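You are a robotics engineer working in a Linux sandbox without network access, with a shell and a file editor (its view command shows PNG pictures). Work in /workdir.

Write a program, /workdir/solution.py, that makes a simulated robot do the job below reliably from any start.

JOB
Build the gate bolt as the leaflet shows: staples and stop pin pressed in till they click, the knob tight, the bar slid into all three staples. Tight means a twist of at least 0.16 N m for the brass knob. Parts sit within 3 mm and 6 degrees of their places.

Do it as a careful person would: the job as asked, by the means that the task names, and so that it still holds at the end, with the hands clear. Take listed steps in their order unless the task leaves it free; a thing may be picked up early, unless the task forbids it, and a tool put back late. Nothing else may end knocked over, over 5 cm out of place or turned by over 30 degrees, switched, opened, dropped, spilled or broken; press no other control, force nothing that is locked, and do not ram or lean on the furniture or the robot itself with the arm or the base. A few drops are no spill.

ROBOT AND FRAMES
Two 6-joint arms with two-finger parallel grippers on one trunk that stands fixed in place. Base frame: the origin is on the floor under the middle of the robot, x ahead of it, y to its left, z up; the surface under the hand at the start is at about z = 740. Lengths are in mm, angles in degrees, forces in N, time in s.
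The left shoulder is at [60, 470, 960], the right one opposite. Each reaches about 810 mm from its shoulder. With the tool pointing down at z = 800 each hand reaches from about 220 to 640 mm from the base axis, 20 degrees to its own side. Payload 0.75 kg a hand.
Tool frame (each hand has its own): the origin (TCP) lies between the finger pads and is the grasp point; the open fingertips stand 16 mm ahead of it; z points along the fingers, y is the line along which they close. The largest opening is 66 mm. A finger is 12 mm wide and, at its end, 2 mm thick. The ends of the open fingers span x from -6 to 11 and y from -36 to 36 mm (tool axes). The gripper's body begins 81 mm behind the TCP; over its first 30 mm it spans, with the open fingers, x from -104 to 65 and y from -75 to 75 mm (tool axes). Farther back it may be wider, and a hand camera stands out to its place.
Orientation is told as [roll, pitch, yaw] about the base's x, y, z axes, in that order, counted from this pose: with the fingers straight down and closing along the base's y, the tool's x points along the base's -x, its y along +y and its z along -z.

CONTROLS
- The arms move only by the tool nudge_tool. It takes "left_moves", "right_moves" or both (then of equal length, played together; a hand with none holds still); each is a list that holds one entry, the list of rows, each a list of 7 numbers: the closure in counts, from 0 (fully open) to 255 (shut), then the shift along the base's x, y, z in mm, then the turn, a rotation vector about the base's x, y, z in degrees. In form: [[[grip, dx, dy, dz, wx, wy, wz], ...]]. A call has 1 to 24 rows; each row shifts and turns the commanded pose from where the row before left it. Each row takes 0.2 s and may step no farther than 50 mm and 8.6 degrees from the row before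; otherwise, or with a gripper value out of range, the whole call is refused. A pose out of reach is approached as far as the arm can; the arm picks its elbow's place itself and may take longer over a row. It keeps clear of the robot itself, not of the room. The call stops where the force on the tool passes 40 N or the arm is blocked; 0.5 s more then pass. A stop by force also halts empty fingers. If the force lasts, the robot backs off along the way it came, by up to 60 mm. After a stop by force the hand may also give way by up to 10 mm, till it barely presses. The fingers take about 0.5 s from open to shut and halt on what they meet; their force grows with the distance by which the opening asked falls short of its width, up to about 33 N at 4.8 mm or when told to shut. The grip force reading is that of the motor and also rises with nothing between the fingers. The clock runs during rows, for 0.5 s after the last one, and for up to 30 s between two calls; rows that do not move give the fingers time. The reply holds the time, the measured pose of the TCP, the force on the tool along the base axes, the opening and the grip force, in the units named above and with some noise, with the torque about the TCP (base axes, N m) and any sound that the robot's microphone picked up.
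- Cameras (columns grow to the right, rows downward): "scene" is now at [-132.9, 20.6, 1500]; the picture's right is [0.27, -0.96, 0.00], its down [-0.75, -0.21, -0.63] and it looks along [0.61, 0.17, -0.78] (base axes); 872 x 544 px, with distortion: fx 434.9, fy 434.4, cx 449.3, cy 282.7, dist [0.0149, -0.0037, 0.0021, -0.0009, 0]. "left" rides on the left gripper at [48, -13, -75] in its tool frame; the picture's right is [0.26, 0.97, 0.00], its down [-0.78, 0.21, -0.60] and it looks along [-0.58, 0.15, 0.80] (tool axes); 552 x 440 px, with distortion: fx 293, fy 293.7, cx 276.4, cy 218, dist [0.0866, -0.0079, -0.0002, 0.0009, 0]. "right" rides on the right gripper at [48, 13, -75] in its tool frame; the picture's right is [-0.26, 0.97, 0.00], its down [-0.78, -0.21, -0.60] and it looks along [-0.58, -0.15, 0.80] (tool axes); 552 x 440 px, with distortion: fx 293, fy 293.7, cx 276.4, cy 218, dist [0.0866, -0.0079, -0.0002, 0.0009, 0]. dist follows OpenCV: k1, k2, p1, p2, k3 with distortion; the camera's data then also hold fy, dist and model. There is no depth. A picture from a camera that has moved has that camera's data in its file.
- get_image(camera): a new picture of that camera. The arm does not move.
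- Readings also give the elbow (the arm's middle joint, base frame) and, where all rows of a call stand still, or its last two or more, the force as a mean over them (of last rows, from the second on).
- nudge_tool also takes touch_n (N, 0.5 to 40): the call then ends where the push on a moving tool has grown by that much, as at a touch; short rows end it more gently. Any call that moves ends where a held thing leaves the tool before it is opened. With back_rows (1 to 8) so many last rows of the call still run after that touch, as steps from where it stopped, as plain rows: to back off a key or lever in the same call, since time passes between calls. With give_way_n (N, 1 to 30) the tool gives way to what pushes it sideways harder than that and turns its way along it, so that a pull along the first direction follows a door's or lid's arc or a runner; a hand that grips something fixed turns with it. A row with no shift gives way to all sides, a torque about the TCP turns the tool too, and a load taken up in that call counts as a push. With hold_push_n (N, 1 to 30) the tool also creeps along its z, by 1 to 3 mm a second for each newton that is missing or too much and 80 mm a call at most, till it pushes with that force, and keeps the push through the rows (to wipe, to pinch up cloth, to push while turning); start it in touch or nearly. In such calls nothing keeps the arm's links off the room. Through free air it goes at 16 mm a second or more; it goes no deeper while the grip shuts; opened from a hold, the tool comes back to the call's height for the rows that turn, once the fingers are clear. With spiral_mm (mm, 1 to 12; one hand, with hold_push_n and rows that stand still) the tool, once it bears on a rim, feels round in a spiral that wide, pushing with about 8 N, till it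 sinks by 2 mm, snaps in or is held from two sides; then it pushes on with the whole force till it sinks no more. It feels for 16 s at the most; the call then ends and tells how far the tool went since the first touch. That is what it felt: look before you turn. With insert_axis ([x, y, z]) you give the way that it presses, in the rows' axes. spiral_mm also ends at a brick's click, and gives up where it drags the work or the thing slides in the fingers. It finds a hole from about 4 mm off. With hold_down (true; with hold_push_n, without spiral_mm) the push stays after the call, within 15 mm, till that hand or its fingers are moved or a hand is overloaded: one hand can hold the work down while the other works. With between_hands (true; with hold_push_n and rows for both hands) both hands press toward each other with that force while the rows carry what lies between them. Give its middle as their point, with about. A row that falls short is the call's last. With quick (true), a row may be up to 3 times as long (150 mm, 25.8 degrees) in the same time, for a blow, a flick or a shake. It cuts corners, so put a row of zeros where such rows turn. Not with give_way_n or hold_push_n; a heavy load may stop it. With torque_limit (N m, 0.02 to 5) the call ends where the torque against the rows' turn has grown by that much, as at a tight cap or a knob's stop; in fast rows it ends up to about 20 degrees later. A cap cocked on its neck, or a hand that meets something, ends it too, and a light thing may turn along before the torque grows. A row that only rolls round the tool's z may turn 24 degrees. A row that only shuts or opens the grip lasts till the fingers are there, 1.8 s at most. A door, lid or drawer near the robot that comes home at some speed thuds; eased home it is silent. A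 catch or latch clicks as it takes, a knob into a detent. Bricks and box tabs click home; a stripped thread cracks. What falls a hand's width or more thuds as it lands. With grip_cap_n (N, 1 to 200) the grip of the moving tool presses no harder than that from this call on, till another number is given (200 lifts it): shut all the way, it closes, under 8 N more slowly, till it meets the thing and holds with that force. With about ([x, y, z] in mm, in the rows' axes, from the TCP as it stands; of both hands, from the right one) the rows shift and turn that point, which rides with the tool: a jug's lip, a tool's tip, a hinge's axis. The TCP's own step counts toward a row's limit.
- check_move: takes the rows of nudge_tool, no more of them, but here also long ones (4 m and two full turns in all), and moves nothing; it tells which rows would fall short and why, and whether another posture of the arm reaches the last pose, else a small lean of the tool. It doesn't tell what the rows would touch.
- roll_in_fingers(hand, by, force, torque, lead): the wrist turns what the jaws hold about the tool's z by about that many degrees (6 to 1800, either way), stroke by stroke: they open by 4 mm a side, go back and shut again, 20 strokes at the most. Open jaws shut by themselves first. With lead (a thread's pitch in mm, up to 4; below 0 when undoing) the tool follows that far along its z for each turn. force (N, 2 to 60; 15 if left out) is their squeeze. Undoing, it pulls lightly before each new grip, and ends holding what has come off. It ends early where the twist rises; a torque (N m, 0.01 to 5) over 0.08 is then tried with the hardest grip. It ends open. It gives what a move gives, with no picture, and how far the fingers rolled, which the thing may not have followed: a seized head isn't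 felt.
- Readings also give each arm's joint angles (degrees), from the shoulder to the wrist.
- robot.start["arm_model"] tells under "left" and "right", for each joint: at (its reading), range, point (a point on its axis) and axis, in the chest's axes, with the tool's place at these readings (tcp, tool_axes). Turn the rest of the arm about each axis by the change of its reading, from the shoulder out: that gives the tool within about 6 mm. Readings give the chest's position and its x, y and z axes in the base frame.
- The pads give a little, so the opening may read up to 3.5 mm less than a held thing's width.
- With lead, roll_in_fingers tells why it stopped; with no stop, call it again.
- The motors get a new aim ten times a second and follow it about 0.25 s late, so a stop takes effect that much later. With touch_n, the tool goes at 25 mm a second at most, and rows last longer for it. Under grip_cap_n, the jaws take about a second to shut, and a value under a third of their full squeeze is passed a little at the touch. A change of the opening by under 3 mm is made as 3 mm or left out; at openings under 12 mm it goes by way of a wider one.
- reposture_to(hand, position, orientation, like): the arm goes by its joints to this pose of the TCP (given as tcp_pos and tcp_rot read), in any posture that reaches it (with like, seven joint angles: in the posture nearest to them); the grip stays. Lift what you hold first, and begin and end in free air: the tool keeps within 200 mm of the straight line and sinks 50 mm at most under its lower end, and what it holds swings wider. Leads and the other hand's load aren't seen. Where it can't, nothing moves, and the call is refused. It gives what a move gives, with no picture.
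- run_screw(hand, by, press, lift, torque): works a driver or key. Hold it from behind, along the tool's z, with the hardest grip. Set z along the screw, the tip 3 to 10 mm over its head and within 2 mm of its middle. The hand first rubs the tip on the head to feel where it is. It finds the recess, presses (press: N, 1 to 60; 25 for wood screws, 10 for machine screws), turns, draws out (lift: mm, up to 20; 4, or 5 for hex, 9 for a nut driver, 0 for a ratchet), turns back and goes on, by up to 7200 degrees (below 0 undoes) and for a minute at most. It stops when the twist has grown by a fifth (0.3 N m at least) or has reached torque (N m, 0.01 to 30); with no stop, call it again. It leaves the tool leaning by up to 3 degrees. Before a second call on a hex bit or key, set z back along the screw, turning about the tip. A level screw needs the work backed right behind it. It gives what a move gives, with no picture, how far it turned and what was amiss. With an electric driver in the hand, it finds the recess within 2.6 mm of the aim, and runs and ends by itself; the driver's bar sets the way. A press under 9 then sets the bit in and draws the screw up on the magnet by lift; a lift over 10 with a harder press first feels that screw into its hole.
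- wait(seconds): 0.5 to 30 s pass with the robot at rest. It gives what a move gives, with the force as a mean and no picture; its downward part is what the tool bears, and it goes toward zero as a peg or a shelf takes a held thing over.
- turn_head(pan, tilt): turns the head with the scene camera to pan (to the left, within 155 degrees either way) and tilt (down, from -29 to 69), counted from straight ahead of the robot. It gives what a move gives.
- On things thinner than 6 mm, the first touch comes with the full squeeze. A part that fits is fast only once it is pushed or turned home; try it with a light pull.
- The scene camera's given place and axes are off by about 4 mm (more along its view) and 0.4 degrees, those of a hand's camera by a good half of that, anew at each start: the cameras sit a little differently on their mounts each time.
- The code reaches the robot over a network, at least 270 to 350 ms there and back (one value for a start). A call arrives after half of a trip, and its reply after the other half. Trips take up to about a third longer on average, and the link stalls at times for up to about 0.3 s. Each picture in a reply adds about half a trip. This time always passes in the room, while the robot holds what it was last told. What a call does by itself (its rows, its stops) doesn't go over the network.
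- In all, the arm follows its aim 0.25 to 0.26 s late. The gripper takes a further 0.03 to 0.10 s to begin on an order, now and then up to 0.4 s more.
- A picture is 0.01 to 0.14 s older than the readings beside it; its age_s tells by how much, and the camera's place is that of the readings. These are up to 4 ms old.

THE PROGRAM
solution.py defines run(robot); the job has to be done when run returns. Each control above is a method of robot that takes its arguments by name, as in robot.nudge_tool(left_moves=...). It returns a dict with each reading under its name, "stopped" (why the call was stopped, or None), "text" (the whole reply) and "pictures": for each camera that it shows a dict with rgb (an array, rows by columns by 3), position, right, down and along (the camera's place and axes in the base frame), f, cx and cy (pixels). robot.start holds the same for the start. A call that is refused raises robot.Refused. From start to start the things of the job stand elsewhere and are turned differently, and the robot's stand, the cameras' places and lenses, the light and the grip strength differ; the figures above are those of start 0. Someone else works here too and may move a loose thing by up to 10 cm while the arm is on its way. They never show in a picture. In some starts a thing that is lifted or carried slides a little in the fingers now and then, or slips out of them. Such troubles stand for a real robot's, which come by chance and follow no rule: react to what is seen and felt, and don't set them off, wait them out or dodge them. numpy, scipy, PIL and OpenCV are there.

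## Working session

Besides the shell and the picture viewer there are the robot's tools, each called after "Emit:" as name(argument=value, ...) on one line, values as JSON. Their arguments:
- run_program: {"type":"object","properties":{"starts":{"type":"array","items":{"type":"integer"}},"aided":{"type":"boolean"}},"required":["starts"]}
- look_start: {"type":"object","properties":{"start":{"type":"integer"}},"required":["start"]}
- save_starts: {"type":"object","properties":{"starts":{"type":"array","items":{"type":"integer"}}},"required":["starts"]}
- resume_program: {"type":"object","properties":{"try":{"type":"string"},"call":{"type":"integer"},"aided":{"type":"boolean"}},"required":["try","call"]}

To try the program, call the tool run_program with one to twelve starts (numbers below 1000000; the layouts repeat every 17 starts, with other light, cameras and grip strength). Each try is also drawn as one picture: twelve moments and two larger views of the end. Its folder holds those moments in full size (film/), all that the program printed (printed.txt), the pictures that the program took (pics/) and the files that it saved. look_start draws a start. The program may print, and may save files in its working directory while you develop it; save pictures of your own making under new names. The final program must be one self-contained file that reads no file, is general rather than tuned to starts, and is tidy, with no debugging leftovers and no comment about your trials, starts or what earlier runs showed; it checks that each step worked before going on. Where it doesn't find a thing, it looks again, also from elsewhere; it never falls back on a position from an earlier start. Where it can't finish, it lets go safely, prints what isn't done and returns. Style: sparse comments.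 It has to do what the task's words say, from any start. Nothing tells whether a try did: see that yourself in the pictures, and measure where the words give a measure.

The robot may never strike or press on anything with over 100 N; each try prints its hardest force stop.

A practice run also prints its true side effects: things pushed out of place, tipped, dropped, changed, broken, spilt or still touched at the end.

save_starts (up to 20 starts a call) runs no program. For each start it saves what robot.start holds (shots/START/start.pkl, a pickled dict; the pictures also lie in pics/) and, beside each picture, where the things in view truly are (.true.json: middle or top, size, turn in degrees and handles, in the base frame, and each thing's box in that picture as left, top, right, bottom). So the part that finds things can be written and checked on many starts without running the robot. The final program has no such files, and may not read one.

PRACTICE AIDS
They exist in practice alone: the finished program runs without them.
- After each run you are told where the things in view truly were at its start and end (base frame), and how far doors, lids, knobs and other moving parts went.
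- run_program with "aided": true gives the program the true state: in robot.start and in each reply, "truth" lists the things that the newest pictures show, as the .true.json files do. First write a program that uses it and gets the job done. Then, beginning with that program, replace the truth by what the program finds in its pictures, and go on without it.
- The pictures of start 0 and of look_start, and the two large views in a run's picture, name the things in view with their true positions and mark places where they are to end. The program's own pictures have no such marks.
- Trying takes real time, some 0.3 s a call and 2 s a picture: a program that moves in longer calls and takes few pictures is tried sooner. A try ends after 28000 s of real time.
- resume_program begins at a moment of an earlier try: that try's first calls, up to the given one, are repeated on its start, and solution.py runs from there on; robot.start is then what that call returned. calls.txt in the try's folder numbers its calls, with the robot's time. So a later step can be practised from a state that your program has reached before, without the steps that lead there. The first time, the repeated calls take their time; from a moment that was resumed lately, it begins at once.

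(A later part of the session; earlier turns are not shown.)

```bash
cd /workdir && cat src/k_board.py src/l_build.py
```

```text
# Places along the board's axis where the builder works, and how far from its shoulder they may be:
# with the board across its line of sight, and with the board in that line.
STATIONS = np.array([(-10, 575, 620), (102, 575, 620), (2, 560, 560), (-163, 570, 620), (-180, 600, 630), (PIN_X, 610, 610),
                     (-55, 535, 690), (35, 535, 690), (102, 535, 690)], float)
EDGE = np.unique(lattice(-150, 150, -58, 58, 0, 1, 15)[:, :2], axis=0) @ (1, 1j)
EDGE = EDGE[(abs(EDGE.real) == 150) | (abs(EDGE.imag) == 58)]
PEGS = np.array([x + 1j * y for x in (PEG_X[0], PEG_X[-1]) for y in (-PEG_Y, PEG_Y)])
PASSAGE = np.array([300 - 60j, 300, 300 + 60j, 350 - 50j, 350, 350 + 50j, 410])
DRAG_RADIUS = 125.0
Pull = collections.namedtuple('Pull', 'hand peg way track')


def footprint(thing):
    """A function that gives the distances of points from the rectangle that a thing covers."""
    (x, y), size, yaw = cv2.minAreaRect(apply(thing.pose, thing.corners)[:, :2].astype(np.float32))

    def distance(z):
        z = (z - complex(x, y)) * np.exp(-1j * yaw * RAD)
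        return np.hypot(np.maximum(abs(z.real) - size[0] / 2, 0), np.maximum(abs(z.imag) - size[1] / 2, 0))
    return distance


def shortfall(hand, centre, axis, leaflet):
    """By how much the board's place misses what an arm needs to do the whole job. Below zero, there is that much to spare."""
    z = centre[:, None] + axis[:, None] * STATIONS[:, 0] - flat(shoulder(hand))
    along = abs((z / axis[:, None]).real) / abs(z)
    far = abs(z) - STATIONS[:, 1] - (STATIONS[:, 2] - STATIONS[:, 1]) * along ** np.where(STATIONS[:, 2] < 690, 2, 1)
    room = np.array([25, 95, 140, 95]) - leaflet(centre[:, None] + axis[:, None] * np.array([-260, -170, 0, 110]))
    return np.c_[far, 340 - abs(z), 300 * (along[:, -3:] - 0.85), room].max(1)


def plan_pulls(hand, board, things):
    """The cheapest series of pulls on the pegs that brings the board to an arm: its cost, the pulls and the parts in their way."""
    others = [thing for thing in things if thing is not board and thing is not ROBOT]
    prints = [footprint(thing) for thing in others]
    leaflet = prints[[thing.name for thing in others].index('leaflet')]
    centre, axis = np.array([flat(board.pose[:, 3])]), np.array([flat(board.pose[:, 0])])
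    if shortfall(hand, centre, axis, leaflet)[0] < 0:
        return 0, [], []
    margins = [min(16, distance(centre + axis * EDGE).min() - 1.5) for distance in prints]
    fixed = np.array([not thing.carry for thing in others])
    beam, best = [(0, centre[0], axis[0], np.zeros(len(others), bool), [])], None
    for _ in range(4):
        moves = [(node, puller, peg, way) for node in beam for puller in SIDE for peg in PEGS for way in np.exp(2j * np.pi * np.arange(16) / 16)
                 if abs(node[1] + node[2] * peg - flat(shoulder(puller))) < 665]
        if not moves:
            break
        cost, centre, axis, met = (np.array([move[0][k] for move in moves]) for k in range(4))
        base, peg, way = np.array([(flat(shoulder(puller)), peg, 12 * way) for _, puller, peg, way in moves]).T
        alive, track, nodes = np.ones(len(moves), bool), [], []
        for n in range(1, 19):
            lever = axis * peg
            axis = axis * np.exp(1j * (lever.conj() * way).imag / (DRAG_RADIUS ** 2 + abs(lever) ** 2))
            centre = centre + lever + way - axis * peg
            track.append((centre, axis))
            edge = centre[:, None] + axis[:, None] * EDGE
            met = met | np.array([distance(edge).min(1) < max(margin, 0.5) for distance, margin in zip(prints, margins)]).T
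            alive &= ~met[:, fixed].any(1) & (edge.real.min(1) > 262) & (abs(centre + axis * peg - base) < 665)
            total, short = cost + 1 + n / 25 + 0.7 * met.sum(1), shortfall(hand, centre, axis, leaflet) + 14
            z = (PASSAGE - centre[:, None]) / axis[:, None]
            barred = ((abs(z.real) < 185) & (abs(z.imag) < 93)).mean(1)
            rank = total + np.maximum(short, 0) / 20 + np.maximum(short, -20) / 40 + 3 * barred ** 2
            nodes += [(rank[k], short[k], n, k, total[k] - 0.7 * met[k].sum(), centre[k], axis[k], met[k]) for k in np.flatnonzero(alive)]
        beam, seen = [], set()
        for rank, short, n, k, spent, c, a, hit in sorted(nodes, key=lambda node: node[0]):
            cell = (round(c.real / 35), round(c.imag / 35), round(np.angle(a) / 0.2))
            if (short < 0 and (not best or rank < best[0])) or (cell not in seen and len(beam) < 30):
                node, puller, grabbed, towards = moves[k]
                pulls = node[4] + [Pull(puller, grabbed, 12 * n * towards, [(cs[k], axes[k]) for cs, axes in track[:n]])]
                if short < 0 and (not best or rank < best[0]):
                    best = rank, pulls, [thing for thing, h in zip(others, hit) if h]
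                beam.append((spent, c, a, hit, pulls))
                seen.add(cell)
        if best and best[0] < min(node[0] for node in beam) + 1:
            break
    return best


class Staging(Handling):
    """Brings the board within the builder's reach."""

    def board_at(self, centre, axis):
        return self.board.at(pose((centre.real, centre.imag, TABLE), (0, 0, np.angle(axis) / RAD)) @ self.board.lying)

    def choose_builder(self):
        def cost(arm):
            plan = plan_pulls(arm.hand, self.board, self.things)
            far = [part for part in self.things if part.carry and abs(flat(part.centre - shoulder(arm.hand))) > 600]
            return (plan[0] if plan else 100) + sum(1.8 if part.name in LEANING else 0.5 for part in far)
        self.builder = min(self.arms, key=cost)

    def pull(self, pull):
        arm, way = self.arms[pull.hand == 'right'], shift(pull.way.real, pull.way.imag)
        peg = lambda: apply(self.board.pose, (pull.peg.real, pull.peg.imag, 1.5))
        outward = heading(peg() + way[:3, 3] / 2 - shoulder(arm.hand))
        options = [grip for yaw in (90, 60, 120) for grip in grips(peg(), -EZ, rot((outward + yaw) * EZ) @ EX, 6, LEANS, (8,), rise=4.9)]
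        grip = best_of(options, lambda grip: grip.weight * min(arm.ease(grip.pose, way @ grip.pose), 14),
                       lambda grip: grip.weight * (6 + min(self.leeway(M, grip.opening, self.board) for M in (grip.pose, way @ grip.pose))))
        if grip is None:
            raise Trouble('the board is out of reach')
        G = inv(self.board.pose) @ grip.pose
        self.use(arm).open_to(grip.opening)
        arm.travel(shift(z=38) @ grip.pose, self.things)
        with self.trying(grip.pose):
            self.see_board(arm.look())
            G = self.board.pose @ G
            self.reach_down(arm, G)
            arm.open_to(0)
            if not EMPTY < arm.opening < 8:
                raise Trouble('the grip on the peg failed')
        self.board.mark = None
        arm.glide(G, way @ G, 25)
        self.board.pose = self.board_at(*pull.track[-1]).pose
        arm.open_to(grip.opening)
        arm.rise(40)
        self.find_board(arm)

    def bring_board(self):
        for _ in range(12):
            plan = plan_pulls(self.builder.hand, self.board, self.things)
            if not plan:
                break
            _, pulls, in_the_way = plan
            if not pulls:
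                return self.calibrate(self.builder, [self.board], 4)
            lane = [self.board_at(*state) for pull in pulls for state in pull.track[::-3]]
            for part in in_the_way:
                self.locate(part)
                if not self.move(part, part.mount[:2], lane):
                    raise Trouble(f'there is no room for the {part.name}')
            if not in_the_way:
                self.pull(pulls[0])
        raise Trouble('the board cannot be brought within reach')


TWIST = 0.28


class Job(Staging):
    def __init__(self, robot):
        super().__init__(robot)
        self.todo, self.built, self.troubled = list(self.steps()), {}, False

    def over(self, seat, height):
        return shift(z=height) @ self.board.pose @ seat @ inv(self.builder.hold)

    def sight(self):
        arm = self.builder
        view = arm.look()
        self.see_hold(arm, view)
        self.see_board(view.without(placed(arm.part.shape, view.tool @ arm.hold), 4))

    def insert(self, seat, touch, enough, deep):
        """Lowers the held part into its seat. The heights are above the seat: first contact, safe to let go, lowest aim.
        The camera judges depth least well, so further tries go nearer and farther."""
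        arm = self.builder
        arm.travel(self.over(seat, touch + 28), self.things)
        for offset in (0, 1.6, -1.6, 0, 3.2, -3.2):
            arm.settle(self.over(seat, touch + 10), 2, 3)
            self.sight()
            point = apply(arm.hold, (0, 0, arm.part.lo[:, 2].min()))
            ray = (apply(arm.tool, point) - apply(arm.tool, MOUNT[arm.hand][:3, 3])) * [1, 1, 0]
            aside = pose(offset * ray / norm(ray))
            arm.settle(aside @ self.over(seat, touch + 3), 0.7, 1.5, point)
            if deep + arm.lower(aside @ self.over(seat, deep), point) < enough:
                return
            arm.rise(10)
        raise Trouble(f'the {arm.part.name} does not go in')

    def build_in(self, part, seat):
        """Counts a part as belonging to the board from now on."""
        self.things.remove(part)
        self.built[seat[0, 3], part.name] = part, seat
        self.reshape_board()

    def reshape_board(self):
        self.board.reshape(BOARD + [piece for part, seat in self.built.values() for piece in placed(part.shape, seat)])

    def put_in(self, part, seats, heights):
        seat = self.fetch(part, seats, seats)
        if seat is None:
            return self.seat_of(part, seats)
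        self.insert(seat, *heights)
        self.release(self.builder)
        self.builder.rise(25, 15)
        return seat

    def lay_plate(self, name, x):
        part = self.named(name)[0]
        seat = self.put_in(part, [shift(x) @ turn(z=yaw) for yaw in (0, 180)], (8.6, 1.5, 0))
        self.locate(part)
        if self.seat_of(part, [seat, seat @ turn(z=180)]) is None:
            raise Trouble(f'the {name} does not lie on its pegs')
        self.build_in(part, seat)

    def stand_in(self, name, seats, heights):
        effort = lambda part: (norm(part.centre - shoulder(self.builder.hand)) + 300 * (not self.plan_mount(part, self.seatings(part, seats)))
                               - 1000 * (self.seat_of(part, seats) is not None))
        part = min(self.named(name), key=effort)
        self.build_in(part, self.put_in(part, seats, heights))

    def fit_staple(self, x):
        if (x, 'staple') not in self.built:
            self.stand_in('staple', [shift(x, 0, 5) @ turn(z=yaw) for yaw in (0, 180)], (16, 12, 7))
        self.press_home('staple', x)

    def fit_pin(self):
        if (PIN_X, 'pin') not in self.built:
            self.stand_in('pin', [shift(PIN_X) @ turn(z=yaw) for yaw in range(0, 360, 15)], (14, 9.5, 5))
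        self.press_home('pin', PIN_X)

    def press(self, spot, hardest):
        """Presses with the shut fingers on a spot of the board until something clicks.
        Returns how high above the spot they then are, and whether it did click."""
        arm, top = self.builder, apply(self.board.pose, spot)
        G = self.plan_touch(arm, top)
        if G is None:
            raise Trouble('there is no room to press')
        point, relative = apply(inv(G), top), inv(self.board.pose) @ G
        self.shunned.append(shift(z=5) @ G)
        self.use(arm).open_to(0)
        arm.travel(shift(z=40) @ G, self.things)
        self.see_board(arm.look())
        G = self.board.pose @ relative
        arm.settle(shift(z=12) @ G, 1.0, 2, point)
        arm.lower(shift(z=1.5) @ G, point)
        free, before = arm.bias, len(self.sounds)
        for force in range(7, hardest + 1, 6):
            aim = arm.trim(shift(z=-arm.miss(G, point)[2]) @ G, point, np.array([2, 2, 1, 3, 3, 3])) + arm.lean(-force * EZ, point)
            if arm.send([(arm.aim + aim) / 2, aim], still=4) or self.sounds[before:] or arm.miss(G, point)[2] > 4:
                break
        above = -arm.miss(G, point)[2]
        arm.relax(free)
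        arm.rise(30)
        return above, any('snap' in sound or 'click' in sound for sound in self.sounds[before:])

    def press_home(self, name, x, tries=3):
        """A part that does not click may be home already; then its height tells."""
        part, seat = self.built[x, name]
        for n in range(4):
            above, clicked = self.press(apply(seat, (0, 0, part.hi[:, 2].max())), 37 if name == 'pin' else 25 + 3 * n)
            if clicked or (n + 1 >= tries and -3 < above < 1.2):
                return
        if above < 0:
            self.lost.append(part.at(self.board.pose @ self.built.pop((x, name))[1]))
            self.reshape_board()
        raise Trouble(f'the {name} does not click home')

    def start_bar(self):
        """Guides the bar's nose through the first staple."""
        arm, bar = self.builder, self.named('bar')[0]
        at = lambda x, height=0.6: self.over(shift(x, 0, 11), height)
        if self.fetch(bar, [shift(-163, 0, 11)], [shift(x, 0, 11) for x in range(-150, 50, 3)]) is None:
            return
        arm.travel(at(-163, 40), self.things)
        arm.settle(at(-163, 14), 1.5, 2.5)
        self.sight()
        nose = apply(arm.hold, (90, 0, 0))
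        arm.settle(at(-163, 3.6), 0.8, 1.0, nose)
        arm.settle(at(-163, 0.9), 0.7, 0.7, nose)
        try:
            for x in np.linspace(-163, -80, 8)[1:]:
                arm.follow(arm.line(at(x), 4))
        finally:
            self.release(arm)
        arm.rise(40)
        self.see_bar(bar, BORE)

    def see_bar(self, bar, feature):
        """Measures by its bore or its knob how far the bar is slid in."""
        x, views = (inv(self.board.pose) @ bar.pose)[0, 3], []
        for _ in range(2):
            views.append(self.view_of(self.builder, apply(bar.pose, (BORE_X, 0, 6)), unlike=views))
        self.see_board(*[view.without(placed(BAR + feature, bar.pose), 3) for view in views])
        B = self.board.pose
        A = adjoint(pose(r=B[:3, :3]))
        doubt = A @ np.diag([4, 0.8, 0.1, 0.1, 0.1, 0.1]) ** 2 @ A.T
        found = max((fit(views, feature, B @ shift(x + d, 0, 11), doubt, (7, 5, 3, 2)) for d in (0, 5, -5, 10, -10)), key=lambda f: f.score)
        if found.score < 0.45:
            raise Trouble('the bar is not where it was put')
        bar.pose = found.pose
        return (inv(B) @ bar.pose)[0, 3]

    def slide(self, bar, stroke):
        """Pushes the bar at one end with the shut fingers, so that it finds its own way through the staples."""
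        arm, way = self.builder, self.board.pose[:3, 0] * np.sign(stroke)
        end = apply(bar.pose, (-95 * np.sign(stroke), 0, -1.5))
        options = []
        for sign, tilt in itertools.product((1, -1), range(-16, 33, 8)):
            across = np.cross(EZ, way)
            G = grasp(end, rot(-across * tilt) @ -EZ, across * sign)
            lead = ((apply(G, PUSHER) - end) @ way).max()
            options.append((pose(-way * (lead + 5)) @ G, 1 - abs(tilt - 10) / 60))
        ends = lambda G: (G, pose(way * (abs(stroke) + 5)) @ G)
        choice = best_of(options, lambda o: o[1] * min(arm.ease(*ends(o[0])), 14),
                         lambda o: o[1] * (8 + min(self.leeway(G, 0, bar) for G in ends(o[0]))))
        if choice is None:
            raise Trouble('the bar is out of reach')
        G = choice[0]
        arm.open_to(0)
        arm.travel(shift(z=30) @ G, self.things)
        with self.trying(G):
            self.reach_down(arm, G)
        free = arm.bias
        bar.pose = pose(way * (arm.shove(G, way, abs(stroke) + 5) - 5)) @ bar.pose
        arm.bias = free
        arm.follow(arm.line(pose(-5 * way) @ arm.tool))
        arm.rise(30)

    def slide_home(self, feature):
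        bar, extra, last = self.named('bar')[0], 0, 0
        for n in range(7):
            stroke = BAR_X - self.see_bar(bar, feature)
            if abs(stroke) < 1.2 + 0.15 * n:
                return
            extra, last = min(extra + abs(stroke) / 2, 2) if stroke * last > 0 else 0, stroke
            self.slide(bar, stroke + extra * np.sign(stroke))
        raise Trouble('the bar does not slide home')

    def bore(self):
        return inv(self.board.pose) @ self.named('bar')[0].pose @ shift(BORE_X, 0, 6)

    def set_knob(self):
        knob = self.named('knob')[0]
        self.put_in(knob, [self.bore() @ turn(z=yaw) for yaw in range(0, 360, 15)], (7, 6.3, 3))
        if self.see_knob(knob) > 8.5:
            raise Trouble('the knob is not in the bore')

    def see_knob(self, knob):
        """Measures how high the knob stands in the bore."""
        seat, views = self.board.pose @ self.bore(), []
        for _ in range(2):
            views.append(self.view_of(self.builder, apply(seat, (0, 0, 20)), unlike=views))
        found = max((fit(views, KNOB, seat @ shift(z=z), [2.5, 2.5, 3, 3, 3, 0.1]) for z in (0, 5)), key=lambda found: found.score)
        off = untwist(inv(seat) @ found.pose)
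        if found.score < 0.5 or norm(off[:2]) > 6 or norm(off[3:5]) > 12:
            raise Trouble('the knob does not stand in the bore')
        knob.pose = found.pose
        return off[2]

    def twist_reading(self):
        return self.builder.reply[self.builder.hand + '_moment'][2]

    def tighten(self):
        """Screws the knob in from above, a wrist's turn at a time."""
        arm, knob, frictions = self.builder, self.named('knob')[0], []
        spin, middle = SIDE[arm.hand] * np.eye(6)[5], np.zeros(3)
        seat = (self.board.pose @ self.bore())[2, 3]
        for _ in range(14):
            G = pose(apply(knob.pose, (0, 0, 17.5)) + TIP[2] * EZ, DOWN[:3, :3])
            if arm.ease(G @ turn(z=-arm.solve(G) @ spin)) < 0:
                raise Trouble('the knob is out of reach')
            G = G @ turn(z=-158 - arm.solve(G) @ spin)
            arm.open_to(44)
            if norm(arm.miss(G, middle)[:3]) > 8:
                arm.travel(shift(z=30) @ G, self.things)
            else:
                arm.follow(arm.sweep(arm.q - (158 + arm.q @ spin) * spin))
            arm.settle(G, 0.7, 1.2, middle)
            arm.send([arm.aim + 3 * spin], still=3)
            frictions.append(self.twist_reading())
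            arm.open_to(0)
            if not 21 < arm.opening < 29:
                raise Trouble('the grip on the knob failed')
            start, twist_ = arm.q @ spin, self.turn_knob(spin, np.median(frictions))
            knob.pose = shift(z=max(seat - knob.pose[2, 3], (start - arm.q @ spin) / 360)) @ knob.pose
            if twist_ > 0.19:
                break
        else:
            raise Trouble('the knob does not get tight')
        arm.open_to(44)
        arm.rise(40)
        if self.see_knob(knob) > 2.5:
            raise Trouble('the knob is stuck above the bar')

    def turn_knob(self, spin, friction):
        """One stroke, in small steps once the knob resists. Returns the greatest twist that it bore."""
        arm, peak, small = self.builder, 0, 0
        while arm.aim @ spin < 155 and peak < TWIST:
            if small:
                arm.send([arm.aim + 1.5 * spin], still=4)
                small -= 1
                peak = max(peak, self.twist_reading() - friction)
            else:
                stopped = arm.send([arm.aim + a * spin for a in np.arange(4, min(80, 160 - arm.aim @ spin), 4)], torque_limit=0.1)
                small = 14 * bool(stopped or self.twist_reading() - friction > 0.08)
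            if arm.opening < 21:
                raise Trouble('the knob has left the fingers')
            if small == 1 and peak > 0.19:
                break
        return peak

    def attempt(self, step, *args):
        for _ in range(6):
            try:
                if self.troubled:
                    self.recover()
                return step(*args)
            except (Trouble, self.robot.Refused) as trouble:
                print(f'Trying again, as {trouble}.')
                self.troubled = True
        raise Trouble('it went wrong too often')

    def recover(self):
        for arm in self.arms:
            self.let_go(arm)
        if self.board and self.board.mark is not None:
            self.review()
            self.seek()
        self.troubled = False

    def steps(self):
        yield 'find the board', self.survey
        yield 'find the parts', self.seek
        yield 'choose an arm', self.choose_builder
        yield 'bring the board within reach', self.bring_board
        yield 'lay the back plate on its pegs', self.lay_plate, 'back plate', -10
        yield 'lay the keeper plate on its pegs', self.lay_plate, 'keeper plate', 102
        for n, x in enumerate(STAPLE_X, 1):
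            yield f'press staple {n} in', self.fit_staple, x
        yield 'start the bar', self.start_bar
        yield 'slide the bar in', self.slide_home, BORE
        yield 'set the knob', self.set_knob
        yield 'tighten the knob', self.tighten
        yield 'bring the bar back to its place', self.slide_home, placed(KNOB, shift(BORE_X, 0, 6))
        yield 'press the stop pin in', self.fit_pin

    def build(self):
        while self.todo:
            self.attempt(*self.todo[0][1:])
            self.todo.pop(0)
            if any('pop' in sound for sound in self.sounds):
                self.todo[:0] = [(f'press the {name} home again', self.press_home, name, x, 1) for x, name in self.built if name in SMALL]
            self.sounds.clear()
            self.shunned.clear()

    def withdraw(self):
        for arm in self.arms:
            try:
                self.let_go(arm)
                self.park(arm)
            except (Trouble, self.robot.Refused) as trouble:
                print(f'The {arm.hand} hand is not parked, as {trouble}.')


def run(robot):
    job = Job(robot)
    try:
        job.build()
        print('The gate bolt is built.')
    except Trouble as trouble:
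        print(f'Giving up, as {trouble}. Not done:', ', '.join(step[0] for step in job.todo) + '.')
    finally:
        job.withdraw()
```

```bash
cd /workdir && cat src/i_survey.py
```

```text
PARKED = {hand: shift(250, -480 * SIDE[hand], 1050) @ DOWN for hand in SIDE}
MIDDLE, HALF = np.array([470, 50, TABLE]), (220, 680)


class Survey:
    """Keeps track of where everything is."""

    def __init__(self, robot):
        self.robot, self.cal, self.random, self.sounds = robot, Calibration(), np.random.default_rng(0), []
        self.arms = self.left, self.right = [Arm(robot, hand, self.cal, self.sounds) for hand in SIDE]
        self.builder = self.left
        self.things, self.lost, self.board, self.table = [ROBOT], [], None, None

    def named(self, name):
        return [thing for thing in self.things if thing.name == name]

    def besides(self, thing):
        return [other for other in self.things if other is not thing]

    def park(self, arm):
        if gap(arm.tool, PARKED[arm.hand])[0] > 60:
            arm.travel(PARKED[arm.hand], self.things)

    def use(self, arm):
        self.park(self.right if arm is self.left else self.left)
        return arm

    def nearer_arm(self, point):
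        if norm((point - shoulder(self.builder.hand))[:2]) < 640:
            return self.builder
        return self.left if point[1] > 0 else self.right

    def overview(self):
        for arm in self.arms:
            self.park(arm)
        view = View(self.robot.get_image(camera='scene')['pictures']['scene'])
        view.camera, view.state, view.eye = 'scene', view.told, self.cal.eye('scene', view.told)[0]
        return view.without([(apply(arm.tool, np.r_[BODY, finger_points(66)]), 'metal') for arm in self.arms], 6)

    def headroom(self, M):
        X = spread(M, np.r_[BODY, finger_points(66)])
        return min(clearance(X, self.things) - 30, X[:, 2].min() - TABLE - 55)

    def look_from(self, arm, M):
        if M is None:
            raise Trouble('there is no place to look from')
        self.use(arm).open_to(66)
        arm.travel(M, self.things)
        return arm.look()

    def view_of(self, arm, point, distances=(190, 230, 290, 360), unlike=(), along=-EZ):
        """A picture of a point, as nearly along a direction as the arm allows and from another side than the views in `unlike`."""
        def bound(M):
            ease = arm.ease(M)
            if ease <= 0:
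                return ease
            sight = point - apply(M, MOUNT[arm.hand][:3, 3])
            novelty = min([30] + [angle(sight, point - view.eye[:3, 3]) for view in unlike]) / 30
            return (min(ease, 12) * novelty * (distances[0] / norm(sight)) ** 1.5 * (1 - angle(sight, along) / 100)
                    / (1 + norm(arm.solve(M) - arm.q) / 600))

        poses = [aimed(arm.hand, point, d, yaw, lean, tilt)
                 for yaw in range(0, 360, 30) for lean in (0, 20, -20) for tilt in range(-45, 46, 15) for d in distances]
        return self.look_from(arm, best_of(poses, bound, self.headroom))

    def telling_view(self, arm, things):
        """The view of one of the things that tells most about the arm's errors, and how much that is."""
        options = []
        for _ in range(900):
            thing = things[self.random.integers(len(things))]
            x, distance, *angles = self.random.uniform((-60, 170, -180, -30, -55), (60, 340, 180, 30, 55))
            point = apply(thing.pose, thing.middle + x * EX)
            M = aimed(arm.hand, point, distance, *angles)
            if arm.ease(M) > 8 and angle(point - apply(M, MOUNT[arm.hand][:3, 3]), -EZ) < 55:
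                options.append((self.cal.surprise(arm.hand, arm.solve(M), thing.mark) * (1 - distance / 1000), thing, M))
        return best_of(options, lambda option: option[0], lambda option: 100 * self.headroom(option[2]))

    def sight_mark(self, view, thing):
        """Fits a thing in a view whose camera is still in doubt, and learns from it."""
        guess = thing.pose if thing.mark is None else self.cal.mark(thing.mark)
        if thing.mark is None:
            starts = [M @ turn(z=yaw) for M in (matches(view, thing, [*guess[:2, 3], TABLE], (70, 70))[0][1], guess) for yaw in (0, 180)]
            doubt = np.diag([10, 10, 6, 2, 2, 3]) ** 2
        else:
            starts, doubt = [guess], self.cal.expect(view, thing.mark)
        fits = []
        while len(fits) < 20 and (not fits or len(fits) % len(starts) or max(found.score for found in fits) < 0.82):
            M = starts[len(fits) % len(starts)]
            start = nudged(M, self.random.multivariate_normal(np.zeros(6), doubt) * (len(fits) >= len(starts)))
            fits.append(fit([view], thing.shape, M, [30, 30, 30, 8, 8, 8], WIDE if len(fits) or doubt[0, 0] > 9 else NEAR, start))
        found = max(fits, key=lambda found: found.score)
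        if found.score < 0.7 or found.count < 90:
            return False
        if thing.mark is None:
            thing.mark = self.cal.new_mark(pose((*found.pose[:2, 3], TABLE), (0, 0, heading(found.pose[:, 0]))) @ thing.lying)
        else:
            miss = np.r_[found.pose[:3, 3] - guess[:3, 3], rotvec(found.pose[:3, :3] @ guess[:3, :3].T)]
            if miss @ solve(doubt + inv(found.weight + 1e-6 * np.eye(6)), miss) > 70:
                return False
        self.cal.add(view, thing.mark, found)
        thing.pose = self.cal.mark(thing.mark)
        return True

    def calibrate(self, arm, things, count):
        for thing in things:
            views = []
            while thing.mark is None:
                if len(views) == 3:
                    raise Trouble(f'the {thing.name} is not where it was')
                views.append(self.view_of(arm, thing.centre, (290, 340, 400), views))
                self.sight_mark(views[-1], thing)
        misses = 0
        while count:
            choice = self.telling_view(arm, things)
            if choice is None or misses == 3:
                raise Trouble(f'the {arm.hand} camera does not see the {things[0].name} as expected')
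            seen = self.sight_mark(self.look_from(arm, choice[2]), choice[1])
            count, misses = count - seen, 0 if seen else misses + 1
        for thing in things:
            thing.pose = self.cal.mark(thing.mark)

    def bare(self, view, things, wood=True):
        """The view with the things, or just their darker pieces, and all beyond the table hidden."""
        view = view.without([piece for thing in things if thing is not ROBOT for piece in thing.solid if wood or piece[1] != 'wood'], 4)
        view.hidden |= 1 - cv2.erode(view.mask([(self.table, 'green')]), np.ones((5, 5), np.uint8))
        return view

    def lay_out(self, view):
        """Takes the places of the larger things from the scene camera's view."""
        self.table, leaflet = table_and_leaflet(view)
        self.things = [ROBOT, leaflet] + [thing for thing in self.things if thing.mark is not None]
        for name in ('board', 'rack', 'rest', 'back plate', 'bar', 'keeper plate', 'knob'):
            if not self.named(name):
                known = [thing for thing in self.things if thing.name != 'rest']
                self.things.append(KINDS[name].at(spot(self.bare(view, known), KINDS[name], MIDDLE, HALF).pose))
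        self.board = self.named('board')[0]

    def survey(self):
        self.robot.turn_head(pan=5, tilt=55)
        self.cal.__init__()
        self.things, self.lost = [ROBOT], []
        self.lay_out(self.overview())
        rack = self.named('rack')[0]
        self.calibrate(self.left, [self.board], 6)
        self.calibrate(self.right, [rack, self.board], 7)
        view = self.overview()
        for thing in (self.board, rack):
            self.sight_mark(view, thing)
        self.lay_out(view.seen_from(self.cal.eye('scene', view.told)[0]))
        self.lost = [KINDS[name].at(rack.pose @ KINDS[name].lying) for name in ('staple', 'staple', 'staple', 'pin')]

    def examine(self, guess, others):
        """What lies at the place of a guess, as the two best lit of a few views show it."""
        arm, views = self.nearer_arm(guess.centre), []
        supports = [thing for thing in others if thing.name in WOOD and thing.distance(apply(guess.pose, guess.skin)) < 15]
        near = [thing for thing in others if thing.distance(guess.centre[None], 200) < 200]
        gloom = lambda view: view.gloom(guess.centre)
        while len(views) < 2 or (len(views) < 4 and guess.name in SMALL and sorted(map(gloom, views))[1] > 0.6):
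            views.append(self.view_of(arm, guess.centre, unlike=views))
        views = sorted(views, key=gloom)[:2]
        for thing in supports:
            found = fit([view.without(guess.solid) for view in views], thing.shape, thing.pose, FLAT / (1 if thing.mark is None else 2))
            if found.score > 0.5:
                thing.pose = found.pose
        views = [view.without([piece for thing in near if thing.name not in WOOD for piece in thing.solid]) for view in views]
        best, top = None, 0
        for name in SMALL if guess.name in SMALL else (guess.name,):
            kind = KINDS[name]
            found = search(views, kind.at(guess.pose if name == guess.name else pose((*guess.centre[:2], TABLE)) @ kind.lying), supports)
            seen = kind.at(found.pose)
            if found.score > SURE[name] and found.count > 60 and found.score * found.count ** 0.5 > top:
                if name not in SMALL or np.mean([view.contrast(seen.solid) for view in views]) > 0.4:
                    best, top = seen, found.score * found.count ** 0.5
        if best and best.name == 'bar':
            best.pose = self.find_bore(arm, best, views)
        return best

    def find_bore(self, arm, bar, views):
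        """The bar's pose, told from those that look alike by its bore. A bore that is not seen is underneath."""
        def evidence(M):
            if M[2, 2] < -0.4:
                return 0
            slant = lambda view: angle(view.eye[:3, 3] - bar.centre, M[:3, 2])
            if min(map(slant, views)) > 62 and len(views) < 5:
                views.append(self.view_of(arm, bar.centre, along=-M[:3, 2] - 0.6 * EZ))
            view = min(views, key=slant)
            return (fit([view], BORE, M, [2, 2, 1, 0.5, 0.5, 0.5], FINE).score - 0.4) * max(np.cos(slant(view) * RAD), 0.1)

        return max((bar.pose @ turn(x=roll) @ turn(z=yaw) for roll in (0, 180) for yaw in (0, 180)), key=evidence)

    def lookouts(self, point):
        """Views in which to look for something last known at a point, each with the area it covers and whether to leave out the wood."""
        wide = lambda p: (self.view_of(self.nearer_arm(p), p, (300, 350, 420)), p, (170, 170))
        views = [wide(np.r_[point[:2], TABLE])]
        yield *views[0], True
        views.append((self.overview(), MIDDLE, HALF))
        yield *views[1], True
        for view in views:
            yield *view, False
        for p in sorted(level_grid(MIDDLE - 20 * EX, (150, 600), 150).reshape(-1, 3), key=lambda p: norm(p - point)):
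            yield *wide(p), True

    def seek(self):
        """Looks for the lost parts until all are found."""
        tried, lookouts = [], self.lookouts(self.lost[-1].centre) if self.lost else ()
        for view, middle, half, wood in lookouts:
            clues = [(score, KINDS[name].at(M)) for name in sorted({part.name for part in self.lost})
                     for score, M in matches(self.bare(view, self.things, wood), KINDS[name], middle, half, 5) if score > 0.33]
            for _, guess in sorted(clues, key=lambda clue: -clue[0]):
                if any(norm(guess.centre - point) < reach for point, reach in tried):
                    continue
                seen = self.examine(guess, self.things)
                tried.append((seen.centre, seen.radius + 10) if seen else (guess.centre, 14))
                part = next((part for part in self.lost if seen and part.name == seen.name), None)
                if part and all(norm(seen.centre - other.centre) > 12 for other in self.named(part.name)):
                    part.pose = seen.pose
                    self.lost.remove(part)
                    self.things.append(part)
                if not self.lost:
                    return
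        if self.lost:
            raise Trouble(f'the {self.lost[0].name} is nowhere to be seen')

    def locate(self, part):
        seen = self.examine(part, self.besides(part))
        if seen and seen.name == part.name:
            part.pose = seen.pose
        else:
            self.things.remove(part)
            self.lost.append(part)
            self.seek()

    def confirm(self, view, part):
        found = fit([view], part.showing(part.pose), part.pose, FLAT)
        if found.score < 0.6 * SURE[part.name]:
            raise Trouble(f'the {part.name} has moved')
        if found.score > SURE[part.name] - 0.08:
            part.pose = found.pose

    def see_board(self, *views):
        found = fit(views, self.board.shape, self.board.pose, [2, 2, 0.6, 0.15, 0.15, 0.6])
        if found.score < 0.4:
            raise Trouble('the board has moved')
        self.board.pose = found.pose

    def find_board(self, arm, views=0):
        self.board.mark = None
        self.calibrate(arm, [self.board], views)

    def review(self):
        """Checks with the scene camera that the wooden things are still where they were."""
        view = self.overview()
        for thing in [thing for thing in self.things if thing.name in WOOD]:
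            clear = self.bare(view, [other for other in self.besides(thing) if other.name != 'rest'])
            stayed, found = fit([clear], thing.shape, thing.pose, ROUGH, FINE), spot(clear, thing, (*thing.centre[:2], TABLE), (130, 130))
            M = min((found.pose, found.pose @ turn(z=180)), key=lambda M: gap(M, thing.pose)[1])
            if found.score > stayed.score - 0.03 and max(gap(M, thing.pose) / np.array([10, 4])) > 1:
                thing.pose = M
                if thing is self.board:
                    self.find_board(self.builder, 2)
```

```bash
cd /workdir && cat src/c_vision.py src/h_find.py
```

```text
# Hues, as the logarithms of red and of blue over green.
GREEN, OAK = np.array([-0.11, -0.14]), np.array([0.3, -0.39])


class View:
    """A picture, its material maps and its camera. `eye` is the camera's pose in the frame that fits refer to."""

    def __init__(self, picture):
        self.rgb = picture['rgb']
        u, _, vt = np.linalg.svd(np.array([picture['right'], picture['down'], picture['along']], float).T)
        self.told = self.eye = pose(picture['position'], u @ vt)
        self.K = np.array([[picture['f'], 0, picture['cx']], [0, picture.get('fy', picture['f']), picture['cy']], [0, 0, 1]])
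        self.dist = np.array(picture.get('dist', np.zeros(5)), float)
        self.size = self.rgb.shape[:2]
        self.hidden = np.zeros(self.size, np.uint8)
        image = cv2.GaussianBlur(self.rgb.astype(np.float32), (0, 0), 0.8)
        level = image.mean(2)
        dark, dim = np.percentile(level[::3, ::3], (2, 18))
        grey = image[level <= dim][::5]
        self.image = (image / np.median(grey / (grey.mean(1, keepdims=True) + 1e-3), 0)).astype(np.float32)
        log = np.log(np.maximum(self.image - 0.55 * dark, 0.2 * dark + 1))
        hue, light = log[..., ::2] - log[..., 1:2], log.mean(2)
        cloth = hue[(hue < (-0.02, -0.03)).all(2) & (light > np.log(dark + 1) + 0.4)][::5]
        unmix = inv(np.array([1.15 * np.median(cloth, 0) if len(cloth) > 1500 else GREEN, OAK]))
        green, wood = np.clip(hue @ unmix, 0, 1.2).transpose(2, 0, 1)
        metal = np.clip(1 - green - wood, 0, 1)
        maps = {'green': green, 'wood': np.minimum(wood, 1), 'steel': metal, 'metal': metal - 0.6 * light,
                'hole': 0.4 * metal - 1.2 * light, 'brass': np.clip(-hue[..., 1] - 0.3, 0, 0.6) * 1.6, 'light': light}
        self.maps = {name: m.astype(np.float32) for name, m in maps.items()}

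    def seen_from(self, eye):
        view = copy.copy(self)
        view.eye = eye
        return view

    def pixels(self, X):
        x, y = X[..., 0] / X[..., 2], X[..., 1] / X[..., 2]
        k1, k2, p1, p2, k3 = self.dist
        r = np.minimum(x * x + y * y, 3)
        f = 1 + r * (k1 + r * (k2 + r * k3))
        return np.stack([(x * f + 2 * p1 * x * y + p2 * (r + 2 * x * x)) * self.K[0, 0] + self.K[0, 2],
                         (y * f + 2 * p2 * x * y + p1 * (r + 2 * y * y)) * self.K[1, 1] + self.K[1, 2]], -1)

    def project(self, X):
        return self.pixels(apply(inv(self.eye), X))

    def on_level(self, uv, z):
        n = cv2.undistortPoints(np.array(uv, float).reshape(-1, 1, 2), self.K, self.dist)[:, 0]
        rays = np.c_[n, np.ones(len(n))] @ self.eye[:3, :3].T
        return self.eye[:3, 3] + rays * ((z - self.eye[2, 3]) / rays[:, 2])[:, None]

    def rim(self, X, spacing=3.0):
        """Points along the outline of a convex piece: in the camera's frame, as pixels, and their outward normals."""
        X = apply(inv(self.eye), X)
        front = X[:, 2] >= 12
        if not front.any():
            return None
        if not front.all():
            a, b = X[front][:, None], X[~front][None]
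            X = np.r_[X[front], (a + (b - a) * ((a[..., 2] - 12) / (a[..., 2] - b[..., 2]))[..., None]).reshape(-1, 3)]
        flat = X[:, :2] / X[:, 2:]
        hull = cv2.convexHull(flat.astype(np.float32), returnPoints=False)[:, 0]
        if len(hull) < 3:
            return None
        after = np.r_[hull[1:], hull[0]]
        length = norm(flat[after] - flat[hull], axis=1) * self.K[0, 0] + 1e-9
        ends = np.r_[0, np.cumsum(length)]
        count = int(np.clip(ends[-1] / spacing, 10, 900))
        along = (np.arange(count) + 0.5) * ends[-1] / count
        i = np.searchsorted(ends, along) - 1
        a, b, t = X[hull[i]], X[after[i]], (along - ends[i]) / length[i]
        t = t * a[:, 2] / (t * a[:, 2] + (1 - t) * b[:, 2])
        points = a + (b - a) * t[:, None]
        uv = self.pixels(points)
        tangent = self.pixels(points + 0.002 * (b - a)) - uv
        tangent /= norm(tangent, axis=1, keepdims=True) + 1e-12
        return points, uv, tangent[:, ::-1] * [1, -1]

    def mask(self, shape, grow=0):
        mask = np.zeros(self.size, np.uint8)
        for X, _ in shape:
            rim = self.rim(X, 2.0)
            if rim:
                paint(mask, rim[1])
        return cv2.dilate(mask, np.ones((2 * grow + 1,) * 2, np.uint8)) if grow else mask

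    def contrast(self, shape):
        """How much more like steel the picture is within a shape's outline than just around it."""
        core, ring = cv2.erode(self.mask(shape), np.ones((3, 3))), self.mask(shape, 6) - self.mask(shape, 2)
        inside, around = (cv2.mean(self.maps['steel'], zone & (1 - self.hidden))[0] for zone in (core, ring))
        return inside - around

    def gloom(self, point):
        """How much darker it is around a point than in the lit part of the picture."""
        around = sample(self.maps['light'], self.project(lathe(*point[:2], [(14, point[2]), (22, point[2])]))[None])
        return np.percentile(self.maps['light'][::4, ::4], 85) - np.median(around)

    def without(self, shape, grow=2):
        view = copy.copy(self)
        view.hidden = self.hidden | self.mask(shape, grow)
        return view

    def outline(self, shape, M):
        """The points of a shape's outline that can show as edges, and the piece that each belongs to."""
        rims = [(k, m, self.rim(apply(M, X), 6.0 if m == 'wood' else 3.0)) for k, (X, m) in enumerate(shape) if m != 'unseen']
        rims = [r for r in rims if r[2]]
        masks = {}
        for _, material, rim in rims:
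            paint(masks.setdefault(material, np.zeros(self.size, np.uint8)), rim[1])
        found = [(np.zeros((0, 3)), np.zeros((0, 2)), np.zeros((0, 2)), np.zeros(0, int))]
        for material, mask in masks.items():
            points, uv, normal, piece = map(np.concatenate, zip(*[(*rim, [k] * len(rim[0])) for k, m, rim in rims if m == material]))
            outside = uv + 2 * normal
            bad = covered(mask, outside) | covered(self.hidden, uv) | covered(self.hidden, outside)
            bad |= norm(points[:, :2], axis=1) > 1.25 * points[:, 2]
            solids = [X for X, m in shape if m not in (material, 'hole')]
            if solids:
                camera = inv(M) @ self.eye
                bad[~bad] = shaded(camera[:3, 3], apply(camera, points[~bad]), solids)
            found.append((points[~bad], uv[~bad], normal[~bad], piece[~bad]))
        return [np.concatenate(column) for column in zip(*found)]

    def edges(self, materials, uv, normal, reach):
        """How far along its normal each outline point finds its edge, and how strong that is."""
        step = 0.5 if reach < 8 else 1.0
        half = int(round(1.5 / step))
        pad = half + int(3 / step)
        along = np.arange(-int(reach / step) - pad, int(reach / step) + pad + 1) * step
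        grid = uv[:, None] + normal[:, None] * along[:, None]
        profile = np.zeros(grid.shape[:2], np.float32)
        for material in set(materials):
            profile[materials == material] = sample(self.maps[material], grid[materials == material])
        drop = profile[:, pad - half:-pad - half] - profile[:, pad + half:-pad + half]
        best = np.argmax(np.minimum(drop, 0.5 + 0.2 * drop) * np.exp(-0.5 * (along[pad:-pad] / reach) ** 2), 1)
        rows = np.arange(len(best))
        strength, best = drop[rows, best], best + pad
        if step == 1:
            return along[best], strength
        colour = sample(self.image, grid)[rows[:, None], best[:, None] + np.arange(-6, 7)]
        change = colour[:, 9:12].mean(1) - colour[:, 1:4].mean(1)
        slope = np.einsum('nkc,nc->nk', colour[:, 2:] - colour[:, :-2], change)
        k = np.argmax(slope[:, 1:-1] * np.exp(-0.5 * (np.arange(-4, 5) / 5) ** 2), 1) + 1
        a, b, c = slope[rows, k - 1], slope[rows, k], slope[rows, k + 1]
        return along[best] + step * (k - 5 + np.clip(0.5 * (a - c) / np.minimum(a - 2 * b + c, -1e-6), -1, 1)), strength


def sample(image, uv):
    uv = uv.astype(np.float32)
    return cv2.remap(image, uv[..., 0], uv[..., 1], cv2.INTER_LINEAR, borderMode=cv2.BORDER_REPLICATE)


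def paint(mask, uv, value=1):
    cv2.fillPoly(mask, [np.round(np.clip(uv, -3000, 3000) * 8).astype(np.int32)], value, shift=3)


def covered(mask, uv):
    height, width = mask.shape
    u, v = np.round(uv).astype(int).T
    return (u < 2) | (u > width - 3) | (v < 2) | (v > height - 3) | (mask[v.clip(0, height - 1), u.clip(0, width - 1)] > 0)


def shaded(eye, X, solids):
    """Which points lie behind or within one of the solids, each taken as a box."""
    lo, hi = np.array([S.min(0) for S in solids]) + 0.2, np.array([S.max(0) for S in solids]) - 0.2
    rate = 1 / (X - eye + 1e-9)[:, None]
    a, b = (lo - eye) * rate, (hi - eye) * rate
    return (np.minimum(a, b).max(2).clip(0) < np.maximum(a, b).min(2).clip(None, 1)).any(1)


def nudged(M, x):
    return pose(M[:3, 3] + x[:3], rot(x[3:]) @ M[:3, :3])


Fit = collections.namedtuple('Fit', 'pose score count weight detail')
WIDE, NEAR, FINE = (30, 20, 12, 7, 5, 3, 2), (12, 7, 5, 3, 2), (5, 3, 2)


def fit(views, shape, guess, spread, reaches=NEAR, start=None):
    """Aligns a shape's outline with the edges in the views. `spread` is the doubt about the guess: shifts, then turns."""
    M = guess if start is None else start
    prior = np.diag(1 / np.square(spread)) if np.ndim(spread) == 1 else inv(spread)
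    materials = np.array([material for _, material in shape])
    for reach in reaches:
        rows = []
        for view in views:
            points, uv, normal, piece = view.outline(shape, M)
            if len(points):
                pull = np.stack([((view.pixels(points + 0.01 * e) - uv) * normal).sum(1) * 100 for e in np.eye(3)], 1)
                pull = pull @ view.eye[:3, :3].T
                lever = apply(view.eye, points) - M[:3, 3]
                rows.append((np.c_[pull, np.cross(lever, pull) * RAD], *view.edges(materials[piece], uv, normal, reach), piece, points))
        if sum(len(row[1]) for row in rows) < 8:
            return Fit(M, 0.0, 0, np.zeros((6, 6)), None)
        J, offset, strength, piece, points = [np.concatenate(column) for column in zip(*rows)]
        trust = np.clip((strength - 0.08) / 0.25, 0, 1)
        moved, x = np.r_[M[:3, 3] - guess[:3, 3], rotvec(M[:3, :3] @ guess[:3, :3].T)], np.zeros(6)
        for scale in np.maximum(reach * np.array([1.5, 1, 0.6, 0.4, 0.4]), 0.8):
            w = trust / (1 + ((offset - J @ x) / scale) ** 2) ** 2 / max(scale, 1.5) ** 2
            weight = (J.T * w) @ J
            x = solve(weight + prior, (J.T * w) @ offset - prior @ moved)
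        M = nudged(M, x)
    miss = offset - J @ x
    return Fit(M, float(np.mean(trust * (abs(miss) < 1.2))), len(miss), weight,
               dict(J=J, miss=miss, w=w, piece=piece, points=points, good=trust * (abs(miss) < 1.2)))


# What each kind is told by: material, step and range of the turns tried, size of a map cell, width of the rim compared with it.
LOOKS = {'board': ('wood', 6, 180, 4, 14), 'rack': ('wood', 6, 180, 4, 14), 'rest': ('wood', 6, 180, 3, 9),
         'back plate': ('steel', 8, 180, 3, 10), 'bar': ('steel', 4, 180, 3, 10), 'keeper plate': ('steel', 10, 180, 3, 10),
         'knob': ('brass', 20, 360, 2, 7), 'staple': ('metal', 15, 360, 2, 6), 'pin': ('metal', 20, 360, 2, 6)}
WOOD, LEANING, SMALL = ('board', 'rack', 'rest'), ('back plate', 'keeper plate', 'bar'), ('staple', 'pin')
FLAT, ROUGH = np.array([(5, 5, 0.5, 0.3, 0.3, 6), (8, 8, 1.5, 0.3, 0.3, 8)])
SURE = {'back plate': 0.58, 'keeper plate': 0.58, 'bar': 0.6, 'knob': 0.5, 'staple': 0.45, 'pin': 0.48}


def level_grid(middle, half, cell):
    x, y = np.meshgrid(*[middle[k] + cell * np.arange(-(half[k] // cell), half[k] // cell + 1) for k in (0, 1)], indexing='ij')
    return np.stack([x, y, np.full_like(x, middle[2], float)], -1)


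def matches(view, thing, middle, half, count=1, fine=1.0, lying=None):
    """The likeliest poses of a thing that lies within `half` of a point of a surface, by how it stands out from its rim."""
    material, step, span, cell, rim = LOOKS[thing.name]
    cell, lying = cell * fine, thing.lying if lying is None else lying
    size = int((thing.radius + rim + 12) / cell)
    level = middle[2] + apply(lying, thing.middle)[2]
    grid = level_grid((*middle[:2], level), np.add(half, size * cell), cell)
    uv = view.project(grid)
    seen = ~covered(view.hidden, uv.reshape(-1, 2)).reshape(grid.shape[:2])
    if not seen.any():
        return []
    image = sample(view.maps[material], uv)
    around = [cv2.blur(a.astype(np.float32), (15, 15)) for a in (image * seen, seen)]
    image = np.where(seen, image, (around[0] + 0.02 * np.median(image[seen])) / (around[1] + 0.02)).astype(np.float32)
    eye, scores, yaws = view.eye[:3, 3], [], np.arange(0, span, step)
    for yaw in yaws:
        whole, inside = np.zeros((2, 2 * size + 1, 2 * size + 1), np.uint8)
        for X, kind in placed(thing.shape, pose(middle, (0, 0, yaw)) @ lying):
            X = eye + (X - eye) * ((level - eye[2]) / (X[:, 2:] - eye[2]))
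            hull = cv2.convexHull(((X - middle)[:, 1::-1] / cell + size).astype(np.float32))[:, 0]
            paint(whole, hull)
            if kind != 'hole':
                paint(inside, hull, int(material != 'wood' or kind == 'wood'))
        ring = cv2.dilate(whole, cv2.getStructuringElement(cv2.MORPH_ELLIPSE, (2 * int(rim / cell) + 1,) * 2)) - whole
        scores.append(cv2.matchTemplate(image, (inside / inside.sum() - ring / ring.sum()).astype(np.float32), cv2.TM_CCORR))
    best, yaw, spots = np.max(scores, 0), yaws[np.argmax(scores, 0)], grid[size:-size, size:-size]
    best[~seen[size:-size, size:-size]] = 0
    found = []
    for _ in range(count):
        k = np.unravel_index(np.argmax(best), best.shape)
        found.append((float(best[k]), pose((*spots[k][:2], middle[2]), (0, 0, yaw[k])) @ lying))
        best[norm(spots - spots[k], axis=2) < 22] = 0
    return found


def table_and_leaflet(view):
    """The outline of the table top, and the leaflet that stands on it."""
    def hull(mask, size, share, inset=0):
        mask = cv2.morphologyEx(mask.astype(np.uint8), cv2.MORPH_OPEN, np.ones((size, size)))
        blobs = cv2.findContours(mask, cv2.RETR_EXTERNAL, cv2.CHAIN_APPROX_NONE)[0]
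        if not blobs:
            raise Trouble('the table and the leaflet are not in sight')
        least = share * max(map(cv2.contourArea, blobs))
        inside = np.zeros(mask.shape, np.uint8)
        paint(inside, cv2.convexHull(np.concatenate([blob for blob in blobs if cv2.contourArea(blob) >= least]))[:, 0])
        return cv2.erode(inside, np.ones((2 * inset + 1,) * 2), borderValue=0) > 0

    grid = level_grid((550, 0, TABLE), (320, 860), 4)
    green, steel, light = (sample(view.maps[name], view.project(grid)) for name in ('green', 'steel', 'light'))
    green = cv2.blur(green, (5, 5)) > 0.5 * np.percentile(green[:, 130:300], 65)
    light -= np.median(light[green])
    top, safe = (hull(green & (light > -1), 15, 0.1, inset) for inset in (0, 5))
    outline = grid[safe][cv2.convexHull(grid[safe][:, :2].astype(np.float32), returnPoints=False)[:, 0]]
    sheet = grid[hull(top & (steel > 0.6) & (light > -0.3) & (grid[..., 0] > 560), 2, 1)]
    foot = min((turn(z=yaw) for yaw in range(-30, 31)), key=lambda M: np.ptp(np.percentile(sheet @ M[:3, 0], (0, 12))))
    X = apply(inv(foot), sheet)
    X = X[X[:, 0] < X[:, 0].min() + 25]
    y0, y1 = X[:, 1].min() - 10, X[:, 1].max() + 10
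    leaflet = Thing('leaflet', [(box(0, 60, y0, y1, 0, 120), 'paper'), (box(20, 140, y0, y1, 120, 275), 'paper')])
    return outline, leaflet.at(foot @ shift(X[:, 0].min(), 0, TABLE))


def spot(view, thing, middle, half):
    """The best fit of a large thing among its likeliest places."""
    likely = matches(view, thing, np.add(middle, (0, 0, 7 * (thing.name in LEANING))), half, 3 if thing.name == 'rest' else 1)
    doubt = ROUGH * [1, 1, 3 if thing.name in LEANING else 1, 1, 1, 1]
    return max((fit([view], thing.shape, M @ turn(z=yaw), doubt, FINE) for _, M in likely for yaw in (0, 180)), key=lambda found: found.score)


def search(views, thing, supports=(), reach=26):
    """The best fit of a thing near where it is taken to be: in any posture, on the table or on one of the supports."""
    level, leaning = [10, 10, 1, 0.5, 0.5, 15], [10, 10, 6, 12, 12, 12]
    yaws = {'back plate': (0,), 'keeper plate': (0, 90), 'bar': (0, 180)}.get(thing.name, (0, 180, 25, -25))
    starts = [(weight, nudged(M @ pose(thing.middle), np.r_[0, 0, 0, 0, 0, yaw]) @ pose(-thing.middle), level)
              for z in {TABLE} | {apply(support.pose, support.hi[0])[2] for support in supports}
              for weight, lying in [(1, thing.lying)] + [(0.85, lying) for lying in thing.odd]
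              for _, M in matches(views[0], thing, (*thing.centre[:2], z), (reach, reach), 1, 0.5, lying) for yaw in yaws]
    if supports or thing.name in LEANING:
        starts += [(0.92 * weight, M @ turn(x=roll), leaning) for weight, M, _ in starts + [(1, thing.pose, None)]
                   for roll in ((0, 25, -25, 45, -45) if thing.name == 'bar' and M[2, 2] > 0.9 else (0,))]
    else:
        starts.append((0.98, thing.pose, level))
    fits = [(weight, fit(views, thing.showing(M), M, doubt)) for weight, M, doubt in starts]
    return max(fits, key=lambda pair: pair[0] * pair[1].score)[1]
```

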